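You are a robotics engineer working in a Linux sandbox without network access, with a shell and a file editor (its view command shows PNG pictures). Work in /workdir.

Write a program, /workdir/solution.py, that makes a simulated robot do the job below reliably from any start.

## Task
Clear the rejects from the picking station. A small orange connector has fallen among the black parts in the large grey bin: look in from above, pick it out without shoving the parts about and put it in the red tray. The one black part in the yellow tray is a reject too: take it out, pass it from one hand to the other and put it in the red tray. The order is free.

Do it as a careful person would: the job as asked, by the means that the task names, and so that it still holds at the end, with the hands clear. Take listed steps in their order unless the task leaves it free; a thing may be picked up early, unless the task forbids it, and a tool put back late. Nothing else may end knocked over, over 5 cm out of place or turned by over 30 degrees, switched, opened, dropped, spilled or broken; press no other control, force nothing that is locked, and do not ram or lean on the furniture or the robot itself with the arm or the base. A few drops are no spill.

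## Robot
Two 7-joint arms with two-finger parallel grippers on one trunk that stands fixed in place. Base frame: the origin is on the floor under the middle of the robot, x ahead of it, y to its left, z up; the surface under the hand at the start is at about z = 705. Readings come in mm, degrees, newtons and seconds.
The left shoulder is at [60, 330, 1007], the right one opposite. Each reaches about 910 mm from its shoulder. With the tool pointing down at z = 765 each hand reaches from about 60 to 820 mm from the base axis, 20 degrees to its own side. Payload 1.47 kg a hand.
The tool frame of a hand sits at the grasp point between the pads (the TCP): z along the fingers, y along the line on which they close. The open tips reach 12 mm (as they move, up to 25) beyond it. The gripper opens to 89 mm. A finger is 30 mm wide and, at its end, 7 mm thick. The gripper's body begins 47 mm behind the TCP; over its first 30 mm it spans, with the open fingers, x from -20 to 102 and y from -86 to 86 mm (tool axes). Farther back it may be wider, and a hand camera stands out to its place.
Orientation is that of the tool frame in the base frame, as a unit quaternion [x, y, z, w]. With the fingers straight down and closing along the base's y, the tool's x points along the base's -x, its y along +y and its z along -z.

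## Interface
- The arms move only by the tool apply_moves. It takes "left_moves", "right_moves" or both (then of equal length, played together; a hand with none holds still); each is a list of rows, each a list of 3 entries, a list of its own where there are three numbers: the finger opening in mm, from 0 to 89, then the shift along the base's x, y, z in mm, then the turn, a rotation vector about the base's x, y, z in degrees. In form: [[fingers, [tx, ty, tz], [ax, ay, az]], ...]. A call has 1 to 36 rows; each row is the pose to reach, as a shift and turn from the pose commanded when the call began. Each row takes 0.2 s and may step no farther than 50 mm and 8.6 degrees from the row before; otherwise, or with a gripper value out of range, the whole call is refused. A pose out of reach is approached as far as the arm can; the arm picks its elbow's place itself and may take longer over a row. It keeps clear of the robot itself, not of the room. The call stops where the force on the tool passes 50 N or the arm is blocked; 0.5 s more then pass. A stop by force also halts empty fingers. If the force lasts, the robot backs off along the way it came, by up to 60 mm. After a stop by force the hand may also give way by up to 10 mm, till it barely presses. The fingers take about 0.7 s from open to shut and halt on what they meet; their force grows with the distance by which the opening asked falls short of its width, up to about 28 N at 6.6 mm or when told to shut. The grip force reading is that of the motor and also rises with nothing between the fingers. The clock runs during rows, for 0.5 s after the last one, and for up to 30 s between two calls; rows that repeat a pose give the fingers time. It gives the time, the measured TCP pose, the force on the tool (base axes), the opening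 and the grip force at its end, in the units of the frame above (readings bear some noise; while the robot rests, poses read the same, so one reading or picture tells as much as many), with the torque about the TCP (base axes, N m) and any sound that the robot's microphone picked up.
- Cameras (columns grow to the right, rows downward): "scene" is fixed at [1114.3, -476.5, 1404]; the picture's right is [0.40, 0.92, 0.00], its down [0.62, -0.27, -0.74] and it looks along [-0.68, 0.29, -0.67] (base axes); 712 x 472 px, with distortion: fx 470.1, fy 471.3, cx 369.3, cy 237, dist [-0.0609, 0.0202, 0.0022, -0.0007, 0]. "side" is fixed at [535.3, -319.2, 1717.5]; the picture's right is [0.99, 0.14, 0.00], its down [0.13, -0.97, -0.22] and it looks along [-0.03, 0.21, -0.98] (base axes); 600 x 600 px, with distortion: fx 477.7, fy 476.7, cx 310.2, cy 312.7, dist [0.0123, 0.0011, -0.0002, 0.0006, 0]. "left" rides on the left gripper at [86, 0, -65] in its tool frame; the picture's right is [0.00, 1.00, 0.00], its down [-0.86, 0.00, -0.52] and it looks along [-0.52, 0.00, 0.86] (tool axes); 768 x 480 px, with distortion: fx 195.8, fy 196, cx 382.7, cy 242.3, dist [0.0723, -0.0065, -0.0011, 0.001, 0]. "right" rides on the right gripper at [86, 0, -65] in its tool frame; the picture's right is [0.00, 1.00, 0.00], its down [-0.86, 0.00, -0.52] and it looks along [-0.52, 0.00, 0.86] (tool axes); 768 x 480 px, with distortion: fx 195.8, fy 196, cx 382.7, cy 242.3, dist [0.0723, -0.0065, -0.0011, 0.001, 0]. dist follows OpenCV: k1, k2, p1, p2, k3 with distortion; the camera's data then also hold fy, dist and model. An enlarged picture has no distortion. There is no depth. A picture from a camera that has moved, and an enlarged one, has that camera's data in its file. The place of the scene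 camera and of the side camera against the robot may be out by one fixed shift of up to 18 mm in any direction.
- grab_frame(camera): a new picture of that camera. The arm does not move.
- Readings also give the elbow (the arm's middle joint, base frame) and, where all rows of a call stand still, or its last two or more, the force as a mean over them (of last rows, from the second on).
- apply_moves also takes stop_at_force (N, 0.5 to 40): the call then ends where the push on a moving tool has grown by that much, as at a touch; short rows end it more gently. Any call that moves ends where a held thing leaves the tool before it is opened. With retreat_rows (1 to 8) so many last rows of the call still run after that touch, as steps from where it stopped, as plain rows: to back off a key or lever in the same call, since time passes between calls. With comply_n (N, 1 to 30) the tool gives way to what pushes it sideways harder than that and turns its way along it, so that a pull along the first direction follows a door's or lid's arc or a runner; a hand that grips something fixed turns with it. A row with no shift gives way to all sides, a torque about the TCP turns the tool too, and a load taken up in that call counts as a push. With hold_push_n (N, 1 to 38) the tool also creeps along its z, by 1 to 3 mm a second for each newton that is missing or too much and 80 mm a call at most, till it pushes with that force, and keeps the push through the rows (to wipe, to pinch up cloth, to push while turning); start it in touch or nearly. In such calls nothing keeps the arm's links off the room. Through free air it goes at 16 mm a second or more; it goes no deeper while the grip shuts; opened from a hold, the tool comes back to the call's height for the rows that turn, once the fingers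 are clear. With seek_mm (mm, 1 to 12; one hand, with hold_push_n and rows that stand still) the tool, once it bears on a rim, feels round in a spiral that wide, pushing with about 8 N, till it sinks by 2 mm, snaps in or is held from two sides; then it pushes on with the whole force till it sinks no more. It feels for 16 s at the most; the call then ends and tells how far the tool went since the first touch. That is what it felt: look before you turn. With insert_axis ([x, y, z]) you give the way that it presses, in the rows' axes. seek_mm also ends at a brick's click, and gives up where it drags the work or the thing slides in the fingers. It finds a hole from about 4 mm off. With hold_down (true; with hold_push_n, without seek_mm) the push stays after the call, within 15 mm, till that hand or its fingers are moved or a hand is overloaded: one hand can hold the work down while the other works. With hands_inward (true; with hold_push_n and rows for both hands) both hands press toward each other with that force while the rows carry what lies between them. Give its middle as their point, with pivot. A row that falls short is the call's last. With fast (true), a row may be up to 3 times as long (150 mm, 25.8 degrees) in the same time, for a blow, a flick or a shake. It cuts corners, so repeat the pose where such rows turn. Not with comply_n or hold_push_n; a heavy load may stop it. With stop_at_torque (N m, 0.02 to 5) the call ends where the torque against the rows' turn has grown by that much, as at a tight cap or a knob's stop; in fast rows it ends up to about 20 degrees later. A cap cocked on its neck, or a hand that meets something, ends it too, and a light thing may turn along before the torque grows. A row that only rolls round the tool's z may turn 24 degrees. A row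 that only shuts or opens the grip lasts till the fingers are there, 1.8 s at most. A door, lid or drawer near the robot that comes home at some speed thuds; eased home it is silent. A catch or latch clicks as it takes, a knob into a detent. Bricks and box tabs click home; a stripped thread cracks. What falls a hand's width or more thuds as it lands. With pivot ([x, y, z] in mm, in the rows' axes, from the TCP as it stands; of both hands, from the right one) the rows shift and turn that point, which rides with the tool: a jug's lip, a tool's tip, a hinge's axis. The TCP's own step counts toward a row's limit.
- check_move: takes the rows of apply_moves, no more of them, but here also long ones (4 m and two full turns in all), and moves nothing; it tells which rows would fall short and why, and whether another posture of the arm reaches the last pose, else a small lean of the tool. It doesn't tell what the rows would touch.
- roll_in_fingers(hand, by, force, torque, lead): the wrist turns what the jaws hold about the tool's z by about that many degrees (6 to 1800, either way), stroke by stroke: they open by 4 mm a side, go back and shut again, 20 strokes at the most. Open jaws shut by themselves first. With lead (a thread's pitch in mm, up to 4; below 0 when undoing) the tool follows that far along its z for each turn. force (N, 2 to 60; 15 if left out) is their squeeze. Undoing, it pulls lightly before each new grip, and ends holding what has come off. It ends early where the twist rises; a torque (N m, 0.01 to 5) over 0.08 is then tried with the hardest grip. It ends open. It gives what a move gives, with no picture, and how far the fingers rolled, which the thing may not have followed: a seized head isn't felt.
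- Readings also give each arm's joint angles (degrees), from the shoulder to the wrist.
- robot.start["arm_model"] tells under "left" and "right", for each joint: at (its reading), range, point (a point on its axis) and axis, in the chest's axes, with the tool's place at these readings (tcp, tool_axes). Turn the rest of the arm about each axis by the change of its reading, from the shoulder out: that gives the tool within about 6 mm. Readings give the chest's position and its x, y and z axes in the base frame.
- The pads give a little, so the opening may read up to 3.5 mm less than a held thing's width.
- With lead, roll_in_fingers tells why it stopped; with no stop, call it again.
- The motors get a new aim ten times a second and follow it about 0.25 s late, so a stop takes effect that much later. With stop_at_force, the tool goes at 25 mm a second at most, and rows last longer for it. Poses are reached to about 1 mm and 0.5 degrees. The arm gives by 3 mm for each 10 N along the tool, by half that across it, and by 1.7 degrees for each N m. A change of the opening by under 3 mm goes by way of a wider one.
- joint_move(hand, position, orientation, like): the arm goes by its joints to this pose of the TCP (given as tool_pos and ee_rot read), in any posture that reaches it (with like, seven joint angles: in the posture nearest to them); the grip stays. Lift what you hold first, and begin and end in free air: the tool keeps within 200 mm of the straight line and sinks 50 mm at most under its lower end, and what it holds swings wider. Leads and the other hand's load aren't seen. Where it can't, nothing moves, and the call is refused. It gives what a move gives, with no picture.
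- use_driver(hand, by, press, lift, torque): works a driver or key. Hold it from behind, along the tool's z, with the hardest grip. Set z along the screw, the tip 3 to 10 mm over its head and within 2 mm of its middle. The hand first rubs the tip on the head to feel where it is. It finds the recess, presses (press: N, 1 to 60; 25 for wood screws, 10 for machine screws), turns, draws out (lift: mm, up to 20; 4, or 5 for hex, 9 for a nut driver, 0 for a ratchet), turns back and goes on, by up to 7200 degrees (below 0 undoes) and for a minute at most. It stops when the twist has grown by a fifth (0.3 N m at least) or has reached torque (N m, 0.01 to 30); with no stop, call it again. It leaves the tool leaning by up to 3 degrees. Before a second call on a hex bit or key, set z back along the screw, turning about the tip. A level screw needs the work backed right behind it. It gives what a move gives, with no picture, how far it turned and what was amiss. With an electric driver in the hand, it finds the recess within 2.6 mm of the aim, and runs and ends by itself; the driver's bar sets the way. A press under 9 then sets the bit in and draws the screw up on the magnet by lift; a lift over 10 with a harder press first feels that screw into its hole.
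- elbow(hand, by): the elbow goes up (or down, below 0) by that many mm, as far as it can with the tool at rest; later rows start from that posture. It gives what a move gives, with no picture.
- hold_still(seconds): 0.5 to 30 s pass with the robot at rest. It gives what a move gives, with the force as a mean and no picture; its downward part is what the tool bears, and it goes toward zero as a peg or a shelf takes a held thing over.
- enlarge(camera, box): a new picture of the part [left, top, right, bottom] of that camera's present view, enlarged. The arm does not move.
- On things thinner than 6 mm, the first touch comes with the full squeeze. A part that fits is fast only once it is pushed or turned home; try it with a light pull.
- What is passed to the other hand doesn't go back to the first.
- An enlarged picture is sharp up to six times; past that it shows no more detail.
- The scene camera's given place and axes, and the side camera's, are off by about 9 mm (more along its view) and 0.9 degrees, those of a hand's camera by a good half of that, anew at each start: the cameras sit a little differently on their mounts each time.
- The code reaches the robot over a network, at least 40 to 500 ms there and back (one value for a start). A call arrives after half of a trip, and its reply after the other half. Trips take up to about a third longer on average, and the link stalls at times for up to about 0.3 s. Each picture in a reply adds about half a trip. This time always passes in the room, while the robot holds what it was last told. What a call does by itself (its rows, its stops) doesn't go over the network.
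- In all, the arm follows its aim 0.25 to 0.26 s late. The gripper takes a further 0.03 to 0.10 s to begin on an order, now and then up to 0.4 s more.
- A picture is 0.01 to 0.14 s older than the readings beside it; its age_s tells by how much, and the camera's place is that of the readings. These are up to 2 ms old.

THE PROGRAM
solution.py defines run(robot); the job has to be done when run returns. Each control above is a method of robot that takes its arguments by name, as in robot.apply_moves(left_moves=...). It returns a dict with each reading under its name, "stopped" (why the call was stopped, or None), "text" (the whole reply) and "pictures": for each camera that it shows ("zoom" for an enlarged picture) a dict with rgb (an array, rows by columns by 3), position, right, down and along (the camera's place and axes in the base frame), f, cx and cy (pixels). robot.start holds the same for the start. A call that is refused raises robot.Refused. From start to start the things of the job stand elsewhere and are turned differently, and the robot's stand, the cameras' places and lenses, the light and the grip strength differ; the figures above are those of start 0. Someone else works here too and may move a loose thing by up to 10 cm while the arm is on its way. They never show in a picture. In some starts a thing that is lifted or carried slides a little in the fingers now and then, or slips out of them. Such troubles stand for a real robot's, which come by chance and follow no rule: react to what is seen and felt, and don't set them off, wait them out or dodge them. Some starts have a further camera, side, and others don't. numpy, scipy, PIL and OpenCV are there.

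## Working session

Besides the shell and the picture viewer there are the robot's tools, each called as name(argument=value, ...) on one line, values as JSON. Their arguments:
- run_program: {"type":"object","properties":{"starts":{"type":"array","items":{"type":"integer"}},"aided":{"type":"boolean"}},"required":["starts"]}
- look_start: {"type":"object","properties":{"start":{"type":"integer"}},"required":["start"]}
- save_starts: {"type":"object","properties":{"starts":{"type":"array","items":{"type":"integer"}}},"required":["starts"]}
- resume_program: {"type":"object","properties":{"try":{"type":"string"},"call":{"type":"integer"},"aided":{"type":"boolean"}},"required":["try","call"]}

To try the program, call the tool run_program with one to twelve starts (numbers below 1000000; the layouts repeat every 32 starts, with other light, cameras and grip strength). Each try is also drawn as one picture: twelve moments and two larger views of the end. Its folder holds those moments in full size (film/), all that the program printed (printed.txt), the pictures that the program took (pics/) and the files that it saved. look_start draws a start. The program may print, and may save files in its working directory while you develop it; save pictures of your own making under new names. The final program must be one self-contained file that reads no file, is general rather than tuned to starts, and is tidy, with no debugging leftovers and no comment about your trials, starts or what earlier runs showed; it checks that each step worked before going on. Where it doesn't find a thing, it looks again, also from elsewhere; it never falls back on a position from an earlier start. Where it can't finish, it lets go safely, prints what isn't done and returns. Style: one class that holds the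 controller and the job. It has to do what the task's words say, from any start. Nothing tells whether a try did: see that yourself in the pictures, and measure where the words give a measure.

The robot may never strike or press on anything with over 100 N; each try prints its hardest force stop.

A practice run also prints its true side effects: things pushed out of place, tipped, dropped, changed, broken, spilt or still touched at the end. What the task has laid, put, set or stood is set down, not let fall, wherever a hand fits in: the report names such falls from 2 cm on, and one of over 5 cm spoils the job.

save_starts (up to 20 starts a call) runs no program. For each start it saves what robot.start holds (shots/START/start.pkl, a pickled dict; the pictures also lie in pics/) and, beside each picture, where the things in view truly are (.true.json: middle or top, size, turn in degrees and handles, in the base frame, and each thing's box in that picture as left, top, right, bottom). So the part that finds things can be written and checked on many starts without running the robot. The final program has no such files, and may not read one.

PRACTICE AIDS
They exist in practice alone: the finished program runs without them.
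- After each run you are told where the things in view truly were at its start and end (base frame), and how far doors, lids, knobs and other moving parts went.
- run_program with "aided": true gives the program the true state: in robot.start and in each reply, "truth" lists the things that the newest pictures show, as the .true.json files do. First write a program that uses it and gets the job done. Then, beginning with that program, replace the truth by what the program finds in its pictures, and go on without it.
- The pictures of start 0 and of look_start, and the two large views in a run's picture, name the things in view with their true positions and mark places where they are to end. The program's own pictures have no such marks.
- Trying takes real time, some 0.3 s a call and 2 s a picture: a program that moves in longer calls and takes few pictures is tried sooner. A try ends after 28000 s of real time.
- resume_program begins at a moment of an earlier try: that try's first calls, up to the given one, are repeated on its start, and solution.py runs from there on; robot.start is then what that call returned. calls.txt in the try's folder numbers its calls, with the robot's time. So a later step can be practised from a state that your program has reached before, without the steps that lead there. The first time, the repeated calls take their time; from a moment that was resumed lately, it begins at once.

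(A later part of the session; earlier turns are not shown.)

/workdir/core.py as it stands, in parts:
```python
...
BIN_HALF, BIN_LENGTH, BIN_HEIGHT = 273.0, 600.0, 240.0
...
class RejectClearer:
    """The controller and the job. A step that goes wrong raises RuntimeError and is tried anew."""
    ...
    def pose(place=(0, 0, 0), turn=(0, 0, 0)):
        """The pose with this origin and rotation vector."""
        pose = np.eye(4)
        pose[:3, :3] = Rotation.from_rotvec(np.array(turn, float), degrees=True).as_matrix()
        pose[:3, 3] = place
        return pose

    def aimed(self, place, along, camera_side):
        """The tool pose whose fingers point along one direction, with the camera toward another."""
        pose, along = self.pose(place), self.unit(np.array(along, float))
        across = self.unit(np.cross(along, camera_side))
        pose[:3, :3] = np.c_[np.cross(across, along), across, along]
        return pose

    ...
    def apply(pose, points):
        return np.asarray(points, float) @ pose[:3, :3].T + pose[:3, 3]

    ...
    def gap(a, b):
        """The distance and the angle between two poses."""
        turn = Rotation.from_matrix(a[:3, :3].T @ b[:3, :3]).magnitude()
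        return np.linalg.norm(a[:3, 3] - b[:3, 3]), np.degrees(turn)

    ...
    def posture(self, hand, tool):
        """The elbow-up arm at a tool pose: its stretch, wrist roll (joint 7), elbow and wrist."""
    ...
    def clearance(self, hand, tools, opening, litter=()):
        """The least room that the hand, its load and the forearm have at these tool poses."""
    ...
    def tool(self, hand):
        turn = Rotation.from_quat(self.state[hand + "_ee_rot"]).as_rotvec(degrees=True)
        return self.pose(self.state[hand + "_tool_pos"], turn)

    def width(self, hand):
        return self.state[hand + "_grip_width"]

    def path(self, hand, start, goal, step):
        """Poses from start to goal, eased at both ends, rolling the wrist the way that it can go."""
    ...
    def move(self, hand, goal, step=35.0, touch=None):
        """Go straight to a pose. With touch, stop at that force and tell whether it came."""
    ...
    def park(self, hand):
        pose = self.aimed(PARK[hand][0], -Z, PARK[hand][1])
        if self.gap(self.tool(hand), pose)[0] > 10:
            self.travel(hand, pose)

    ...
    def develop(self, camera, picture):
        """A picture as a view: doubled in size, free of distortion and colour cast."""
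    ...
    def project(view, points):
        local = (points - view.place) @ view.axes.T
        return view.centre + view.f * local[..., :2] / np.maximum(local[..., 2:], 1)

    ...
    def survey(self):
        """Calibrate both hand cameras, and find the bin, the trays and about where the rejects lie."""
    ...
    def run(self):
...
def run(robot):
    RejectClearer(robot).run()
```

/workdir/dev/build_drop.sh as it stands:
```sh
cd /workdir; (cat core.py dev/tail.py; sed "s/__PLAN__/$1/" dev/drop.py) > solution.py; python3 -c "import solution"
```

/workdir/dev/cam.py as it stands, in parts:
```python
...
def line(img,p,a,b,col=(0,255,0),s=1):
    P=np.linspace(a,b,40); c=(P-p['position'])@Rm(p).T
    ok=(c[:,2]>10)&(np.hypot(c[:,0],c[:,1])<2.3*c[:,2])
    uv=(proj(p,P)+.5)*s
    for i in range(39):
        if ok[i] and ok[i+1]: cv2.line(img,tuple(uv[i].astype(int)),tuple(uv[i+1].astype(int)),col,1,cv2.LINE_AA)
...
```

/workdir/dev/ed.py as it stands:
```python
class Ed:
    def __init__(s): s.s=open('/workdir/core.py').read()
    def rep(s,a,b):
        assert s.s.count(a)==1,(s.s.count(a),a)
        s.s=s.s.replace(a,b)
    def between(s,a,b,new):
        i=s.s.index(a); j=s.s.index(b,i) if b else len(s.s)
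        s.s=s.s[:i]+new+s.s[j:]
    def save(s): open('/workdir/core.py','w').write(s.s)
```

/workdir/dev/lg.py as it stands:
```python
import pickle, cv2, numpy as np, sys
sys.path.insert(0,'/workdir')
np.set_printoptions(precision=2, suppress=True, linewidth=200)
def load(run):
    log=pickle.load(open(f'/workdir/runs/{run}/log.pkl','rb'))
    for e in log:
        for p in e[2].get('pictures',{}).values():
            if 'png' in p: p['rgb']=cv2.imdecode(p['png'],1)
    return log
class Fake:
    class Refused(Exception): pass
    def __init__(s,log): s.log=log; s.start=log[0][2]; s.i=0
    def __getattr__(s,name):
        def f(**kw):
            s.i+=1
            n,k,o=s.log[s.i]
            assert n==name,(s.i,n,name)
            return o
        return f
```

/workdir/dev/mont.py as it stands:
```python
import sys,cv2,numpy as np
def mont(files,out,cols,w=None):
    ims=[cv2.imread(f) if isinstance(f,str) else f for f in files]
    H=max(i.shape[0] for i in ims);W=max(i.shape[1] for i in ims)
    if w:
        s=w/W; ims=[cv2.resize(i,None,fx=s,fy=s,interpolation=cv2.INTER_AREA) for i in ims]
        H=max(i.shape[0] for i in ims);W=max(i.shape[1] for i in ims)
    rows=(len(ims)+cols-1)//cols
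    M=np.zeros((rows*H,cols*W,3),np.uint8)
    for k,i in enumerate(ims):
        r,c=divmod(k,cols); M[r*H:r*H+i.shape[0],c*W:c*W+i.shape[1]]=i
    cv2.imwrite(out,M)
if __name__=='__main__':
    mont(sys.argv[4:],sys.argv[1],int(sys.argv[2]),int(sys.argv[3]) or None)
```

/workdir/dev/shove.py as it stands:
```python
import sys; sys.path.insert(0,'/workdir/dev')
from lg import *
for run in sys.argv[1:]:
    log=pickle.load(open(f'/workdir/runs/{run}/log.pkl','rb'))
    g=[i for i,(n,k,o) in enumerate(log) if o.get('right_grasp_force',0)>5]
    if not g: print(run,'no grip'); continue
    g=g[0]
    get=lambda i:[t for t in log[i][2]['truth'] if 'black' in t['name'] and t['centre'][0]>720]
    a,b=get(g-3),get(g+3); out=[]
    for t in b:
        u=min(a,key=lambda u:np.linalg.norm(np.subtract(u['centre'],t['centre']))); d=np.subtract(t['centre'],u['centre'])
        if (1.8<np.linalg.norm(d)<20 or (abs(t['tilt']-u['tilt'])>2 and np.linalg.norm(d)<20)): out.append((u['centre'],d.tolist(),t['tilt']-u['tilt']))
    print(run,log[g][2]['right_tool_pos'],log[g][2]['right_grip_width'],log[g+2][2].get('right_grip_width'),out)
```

```bash
cd /workdir; R=$(cd runs; ls -d 010_*); for r in $R; do echo $r $(grep -h "induced" runs/$r/notes.txt); done; for s in 41 42 45; do echo == $s; grep -A7 induced runs/010_start$s/notes.txt | cut -c1-200; done; python3 dev/shove.py $R | cut -c1-250
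```

```text
010_start41 [23 50s] STOP induced drop of connector at row 16 near [779.1, -247.3, 1055.8]
010_start42 [24 54s] STOP induced drop of connector at row 14 near [785.9, -296.3, 1046.1]
010_start43 [46 101s] STOP induced drop of part at row 5 near [499.6, -39.2, 792.1]
010_start44 [21 45s] STOP induced drop of connector at row 7 near [855.6, -247.1, 884.0]
010_start45 [22 48s] STOP induced drop of connector at row 17 near [778.1, -249.6, 1054.2]
010_start46 [27 57s] STOP induced drop of connector at row 47 near [402.9, -424.3, 791.5]
010_start47 [21 48s] STOP induced drop of connector at row 4 near [855.0, -198.9, 881.1]
010_start48 [56 115s] STOP induced drop of part at row 8 near [476.0, -110.1, 794.5]
010_start49 [47 106s] STOP induced drop of part at row 6 near [499.6, -139.0, 794.7]
010_start50 [25 66s] STOP induced drop of connector at row 42 near [338.4, -211.9, 804.5]
== 41
[23 50s] STOP induced drop of connector at row 16 near [779.1, -247.3, 1055.8]
[23 50s] PRINT Trouble: the connector slipped out of the right hand.
[30 59s] located connector [ 756.27 -227.35  799.33] [-0.74  0.31 -0.6 ] [-0.45  0.44  0.78] 0.55
[30 59s] grasp connector [ 762.17 -231.89  823.89] [-0.85  0.52  0.05] [0.52 0.85 0.09] [ 0.    0.1  -0.99] 45.02 81.02 -24.18
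[30 59s] PRINT Trouble: the right hand has no room to grip the connector.
[36 68s] located connector [ 756.53 -227.52  800.62] [-0.74  0.31 -0.6 ] [-0.43  0.47  0.77] 0.62
[36 68s] grasp connector [ 762.45 -232.06  825.13] [-0.84  0.54  0.06] [0.55 0.83 0.09] [ 0.    0.1  -0.99] 45.71 83.29 -25.00
[36 68s] PRINT Trouble: the right hand has no room to grip the connector.
== 42
[24 54s] STOP induced drop of connector at row 14 near [785.9, -296.3, 1046.1]
[24 54s] PRINT Trouble: the connector slipped out of the right hand.
[31 64s] located connector [ 812.11 -306.54  812.44] [ 0.81  0.59 -0.08] [ 0.42 -0.48  0.77] 0.31
[31 64s] grasp connector [ 815.97 -301.86  826.5 ] [0.65 0.75 0.11] [ 0.74 -0.66  0.13] [ 0.17  0.   -0.98] 54.01 22.75 5.97
[31 64s] PRINT Trouble: the right hand has no clear way.
[38 75s] located connector [ 812.32 -306.43  812.76] [ 0.81  0.59 -0.07] [ 0.42 -0.49  0.77] 0.26
[38 75s] grasp connector [ 816.2  -301.73  826.77] [0.66 0.75 0.12] [ 0.74 -0.67  0.13] [ 0.17  0.   -0.98] 54.04 22.33 6.80
[38 75s] PRINT Trouble: the right hand has no clear way.
== 45
[22 48s] STOP induced drop of connector at row 17 near [778.1, -249.6, 1054.2]
[22 48s] PRINT Trouble: the connector slipped out of the right hand.
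[29 58s] located connector [ 785.48 -177.05  771.07] [-0.97  0.19 -0.15] [-0.21 -0.39  0.9 ] 0.38
[29 58s] grasp connector [ 791.07 -178.56  784.64] [ 0.97 -0.2   0.17] [-0.19 -0.98 -0.03] [ 0.17  0.   -0.98] 47.55 74.11 -24.61
[29 58s] PRINT Trouble: the right hand has no room to grip the connector.
[35 67s] located connector [ 785.86 -177.    770.47] [-0.98  0.19 -0.11] [-0.18 -0.37  0.91] 0.30
[35 67s] grasp connector [ 791.41 -178.53  784.18] [ 0.96 -0.21  0.17] [-0.21 -0.98 -0.04] [ 0.17  0.   -0.98] 47.07 73.86 -24.20
[35 67s] PRINT Trouble: the right hand has no room to grip the connector.
010_start41 [854.0, -246.0, 826.9] 29.8 0.0 [([825.0, -290.0, 791.0], [0.0, -1.0, 0.0], 3)]
010_start42 [855.8, -295.6, 832.9] 30.1 0.2 [([825.0, -340.0, 791.0], [1.0, -3.0, 0.0], -6), ([871.0, -364.0, 805.0], [0.0, -2.0, -1.0], 0), ([792.0, -290.0, 784.0], [-1.0, 1.0, -1.0], -3)]
010_start43 [851.6, -247.9, 824.8] 30.0 30.0 []
010_start44 [854.6, -247.1, 829.4] 29.8 0.2 []
010_start45 [853.0, -248.3, 827.7] 30.1 0.0 [([770.0, -277.0, 783.0], [1.0, -1.0, 0.0], 4)]
010_start46 [854.3, -295.5, 827.5] 30.0 30.0 []
010_start47 [855.0, -198.5, 828.0] 30.1 0.0 []
010_start48 [852.2, -296.7, 827.1] 30.1 30.1 []
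010_start49 [851.5, -346.5, 826.4] 30.4 30.0 []
010_start50 [852.6, -247.1, 826.9] 30.3 30.3 []
```

```bash
cd /workdir; cat dev/pics.py; python3 dev/pics.py 010_start41 | head -20
```

```text
import sys; sys.path.insert(0,'/workdir/dev')
from lg import *
import mont
run=sys.argv[1]; log=load(run)
if len(sys.argv)==2:
    print([(i,k['camera']) for i,(n,k,o) in enumerate(log) if n=='grab_frame']); sys.exit()
cols,w=int(sys.argv[2]),int(sys.argv[3]); ims=[]
for a in sys.argv[4:]:
    i=int(a); p=list(log[i][2]['pictures'].values())[0]['rgb'][:,:,::-1].copy()
    if p.shape[1]==768 and w<0: p=cv2.resize(p[60:420,184:584],None,fx=2,fy=2,interpolation=cv2.INTER_CUBIC)
    cv2.putText(p,f"{i} {log[i][1]['camera']}",(5,25),0,0.8,(0,255,0),2); ims.append(p)
mont.mont(ims,'/workdir/dev/m1.png',cols,abs(w))
[(2, 'left'), (4, 'left'), (7, 'right'), (9, 'right'), (11, 'right'), (13, 'right'), (15, 'right'), (18, 'right'), (26, 'right'), (28, 'right'), (30, 'right'), (32, 'right'), (34, 'right'), (36, 'right'), (38, 'right'), (40, 'right'), (42, 'right'), (44, 'right'), (46, 'right'), (48, 'right'), (50, 'right'), (52, 'right'), (54, 'right'), (56, 'right'), (58, 'right'), (60, 'right'), (62, 'right'), (64, 'right'), (66, 'right'), (68, 'right'), (70, 'right'), (72, 'right'), (75, 'left'), (77, 'left'), (79, 'left'), (81, 'left'), (94, 'right'), (96, 'right'), (103, 'right'), (106, 'right'), (108, 'right'), (110, 'right'), (112, 'right'), (114, 'right'), (116, 'right'), (118, 'right'), (120, 'right'), (122, 'right'), (124, 'right'), (126, 'right'), (128, 'right'), (130, 'right'), (132, 'right'), (134, 'right'), (136, 'right'), (138, 'right'), (140, 'right'), (142, 'right'), (144, 'right'), (146, 'right'), (148, 'right'), (150, 'right'), (152, 'right'), (154, 'right'), (156, 'right'),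 (158, 'right'), (160, 'right'), (162, 'right'), (164, 'right')]
```

```bash
cd /workdir; cat > dev/t_rim.py <<'EOF'
import sys; sys.path.insert(0,'/workdir/dev')
from lg import *
import core
log=load('010_start41'); f=Fake(log); job=core.RejectClearer(f); job.survey()
print(job.bin[:3,3])
ims=[]
for i in (7,9,30):
    p=log[i][2]['pictures']['right']; v=job.develop('right',p); print(v.place, v.axes[2])
    im=cv2.cvtColor((np.clip(v.value,0,1)**0.7*255).astype(np.uint8),cv2.COLOR_GRAY2BGR)
    for k,x in enumerate((-20,-10,0,10,20,30)):
        a,b=job.project(v,job.apply(job.bin,[[x,-60+k*10,240],[x,-45+k*10,240]]))
        cv2.line(im,tuple(a.astype(int)),tuple(b.astype(int)),(0,0,255) if x==0 else (0,255,0),1)
    c=job.project(v,job.apply(job.bin,[0,0,240])).astype(int)
    y0=int(np.clip(c[1]-220,0,960-400)); x0=int(np.clip(c[0]-300,0,1536-600))
    ims.append(im[y0:y0+400,x0:x0+600])
s=log[0][2]['pictures']['scene']['rgb'][:,:,::-1]
ims.append(cv2.resize(s[130:397,130:530],(600,400),interpolation=cv2.INTER_CUBIC))
cv2.imwrite('dev/m1.png',np.vstack([np.hstack(ims[:2]),np.hstack(ims[2:])]))
EOF
python3 dev/t_rim.py
```

```text
[ 702.75 -289.23  705.  ]
[ 539.22 -318.57 1123.29] [-0.52  0.   -0.86]
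[ 604.17 -318.45 1159.8 ] [-0.02  0.   -1.  ]
[ 788.47 -247.37 1109.5 ] [-0.02  0.   -1.  ]
```

View /workdir/dev/m1.png

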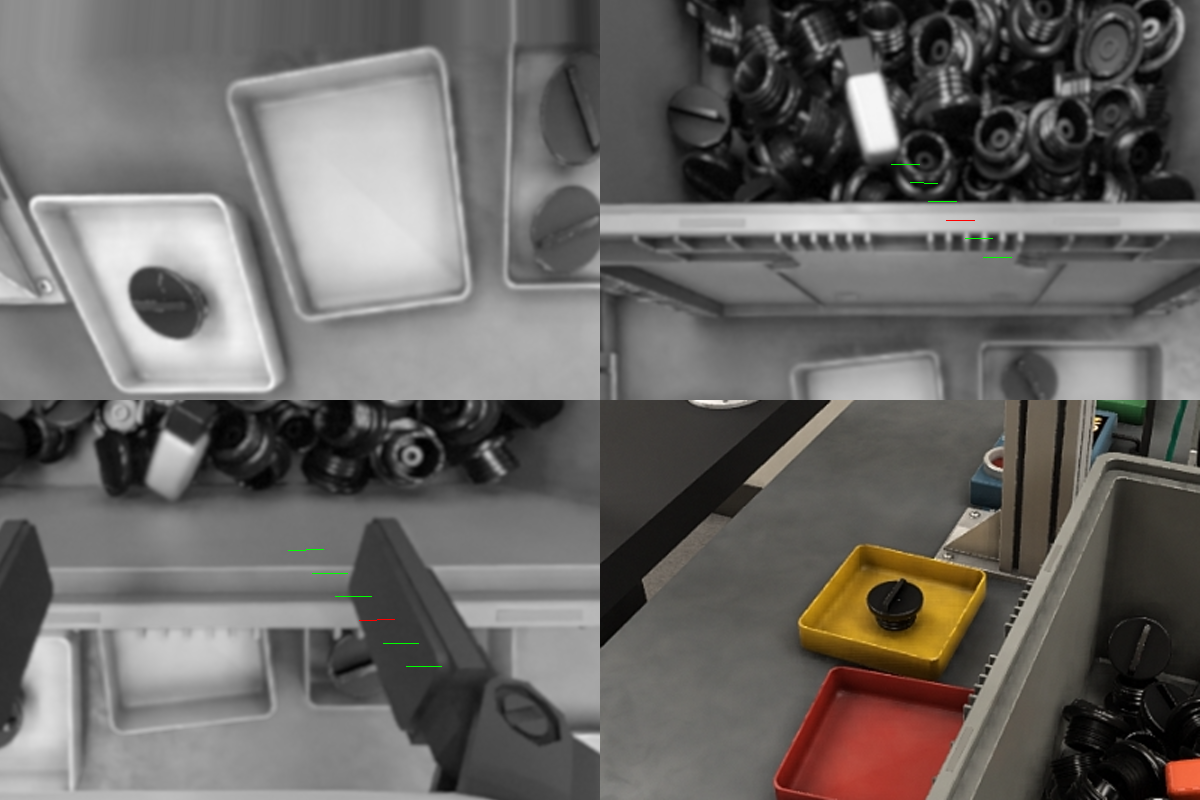

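```bash
cd /workdir; cat > /tmp/e.py <<'EOF'
import sys; sys.path.insert(0,'/workdir/dev')
from ed import Ed
e=Ed()
e.rep("((-14, -half - 18, 0), (28, half + 18, top))","((-14, -half - 18, 0), (18, half + 18, top))")
e.between("    def move(self, hand, goal","            leg, poses =",'''    def move(self, hand, goal, step=35.0, touch=None, via=()):
        """Go to a pose in straight lines. With touch, stop at that force and tell whether it came."""
        origin = self.tool(hand)
        poses = self.route(hand, [origin, *via, goal], step) + [goal] * 2
        options = {"stop_at_force": touch} if touch else {}
        while poses:
            count = 36 if max(self.gap(origin, pose)[1] for pose in poses) < 150 else 20
''')
e.rep("    def wrist_roll(self, hand):",'''    def route(self, hand, stations, step):
        return [pose for a, b in zip(stations, stations[1:]) for pose in self.path(hand, a, b, step)]

    def wrist_roll(self, hand):''')
e.between("                high = self.pose(45 * Z)","            raised =",'''                x, y, _ = self.apply(np.linalg.inv(self.bin), place)
                high, front = (self.bin @ self.aimed([ahead, np.clip(y, 110 - BIN_HALF, BIN_HALF - 110), BIN_HEIGHT + 110],
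                                                     [0.64, 0, -0.77], X) for ahead in (np.clip(x, 70, 135), -100))
                return [[], [tool @ self.pose(-120 * Z)], [tool @ self.pose(-120 * Z), front], [high], [high, front]]
''')
e.between("        rooms = [self.clearance(hand, [pose for a, b","    def park(",'''        rooms = []
        while len(rooms) < len(routes) and max(rooms, default=0) < 20:
            rooms.append(self.clearance(hand, self.route(hand, routes[len(rooms)], 20), opening))
        if max(rooms) < min(5, self.clearance(hand, [start, goal], opening) - 2):
            raise RuntimeError(f"the {hand} hand has no clear way")
        best = next(route for route, room in zip(routes, rooms) if room >= min(20, max(rooms) - 2))
        self.move(hand, goal, via=best[1:-1])

''')
e.rep("ROUNDS = 10","ROUNDS = 8")
e.save()
EOF
python3 /tmp/e.py
cat > dev/t_way.py <<'EOF'
import sys; sys.path.insert(0,'/workdir/dev')
from lg import *
import core, time, importlib.util
spec=importlib.util.spec_from_file_location('old','/workdir/dev/'+sys.argv[3]); old=importlib.util.module_from_spec(spec); spec.loader.exec_module(old)
log=load(sys.argv[1]); N=int(sys.argv[2])
f=Fake(log); job=old.RejectClearer(f)
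orig=job.travel
class Stop(Exception): pass
def travel(hand,goal):
    if f.i<N: return orig(hand,goal)
    job.__class__=core.RejectClearer; del job.travel
    def mv(h,p,via=()):
        st=[job.tool(h),*via,p]
        for a,b in zip(st,st[1:]):
            ps=job.path(hand,a,b,35)
            print(b[:3,3], b[:3,2], len(ps), round(job.clearance(hand,ps,job.width(hand)),1), round(max(job.posture(hand,q).stretch for q in ps)))
    job.move=mv
    t=time.process_time(); job.travel(hand,goal); print(time.process_time()-t)
    raise Stop
job.travel=travel
try: job.run()
except Stop: pass
EOF
for s in 2 12 19; do python3 dev/t_way.py 009_start$s 21 core_v2.py; done; python3 dev/t_way.py 009_start2 15 core_v2.py;  python3 dev/t_way.py 010_start42 31 core_v2.py
```

```text
[ 839.01 -248.49 1055.  ] [ 0.64 -0.   -0.77] 7 35.0 636
[ 336.45 -360.33  920.  ] [ 0.  0. -1.] 18 24.5 592
[ 336.45 -360.33  900.  ] [ 0.  0. -1.] 4 127.9 256
0.22516967500000007
[ 839.69 -248.02 1055.  ] [ 0.64  0.   -0.77] 7 28.6 624
[ 604.69 -248.35 1055.  ] [ 0.64  0.   -0.77] 9 47.4 590
[ 520.31 -243.24  900.  ] [ 0.  0. -1.] 8 54.3 417
0.18585572699999986
[ 839.49 -249.69 1055.  ] [ 0.64 -0.   -0.77] 7 34.0 635
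[ 604.49 -249.51 1055.  ] [ 0.64 -0.   -0.77] 9 48.4 590
[ 450.81 -239.5   900.  ] [ 0.  0. -1.] 9 86.5 385
0.2306204049999998
[ 852.96 -249.43  886.53] [ 0.37  0.1  -0.92] 6 27.9 638
0.015341601999999455
Trouble: the right hand fell short by 185 mm and 15 degrees.
Trouble: the right hand fell short by 179 mm and 15 degrees.Traceback (most recent call last):
  File "/workdir/dev/t_way.py", line 21, in <module>
    try: job.run()
         ~~~~~~~^^
  File "/workdir/dev/core_v2.py", line 973, in run
    self.clear(kind)
    ~~~~~~~~~~^^^^^^
  File "/workdir/dev/core_v2.py", line 957, in clear
    self.attempt(self.pick, "left" if kind == "part" and not self.passed else "right", kind)
    ~~~~~~~~~~~~^^^^^^^^^^^^^^^^^^^^^^^^^^^^^^^^^^^^^^^^^^^^^^^^^^^^^^^^^^^^^^^^^^^^^^^^^^^^
  File "/workdir/dev/core_v2.py", line 964, in attempt
    step(*arguments)
    ~~~~^^^^^^^^^^^^
  File "/workdir/dev/core_v2.py", line 785, in pick
    thing = self.locate(hand, kind)
  File "/workdir/dev/core_v2.py", line 654, in locate
    thing = self.measure(hand, kind, near)
  File "/workdir/dev/core_v2.py", line 634, in measure
    view = self.look_from(hand, tool)
  File "/workdir/dev/core_v2.py", line 603, in look_from
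    self.travel(hand, tool)
    ~~~~~~~~~~~^^^^^^^^^^^^
  File "/workdir/dev/t_way.py", line 10, in travel
    if f.i<N: return orig(hand,goal)
                     ~~~~^^^^^^^^^^^
  File "/workdir/dev/core_v2.py", line 323, in travel
    self.move(hand, pose)
    ~~~~~~~~~^^^^^^^^^^^^
  File "/workdir/dev/core_v2.py", line 271, in move
    stopped = self.call("apply_moves", **self.rows(hand, origin, leg), **options)["stopped"]
              ~~~~~~~~~^^^^^^^^^^^^^^^^^^^^^^^^^^^^^^^^^^^^^^^^^^^^^^^^^^^^^^^^^^
  File "/workdir/dev/core_v2.py", line 220, in call
    reply = getattr(self.robot, control)(**arguments)
  File "/workdir/dev/lg.py", line 17, in f
    assert n==name,(s.i,n,name)
           ^^^^^^^
AssertionError: (18, 'grab_frame', 'apply_moves')
```

```bash
cd /workdir; sh dev/build_drop.sh '[("connector","right",11,17), ("connector","right",21,34), ("connector","right",21,34), ("part","left",12,28), ("part","left",12,28), ("part","right",1,12), ("part","right",1,24)]'; tail -1 solution.py
```

```text
    _run(d)
```

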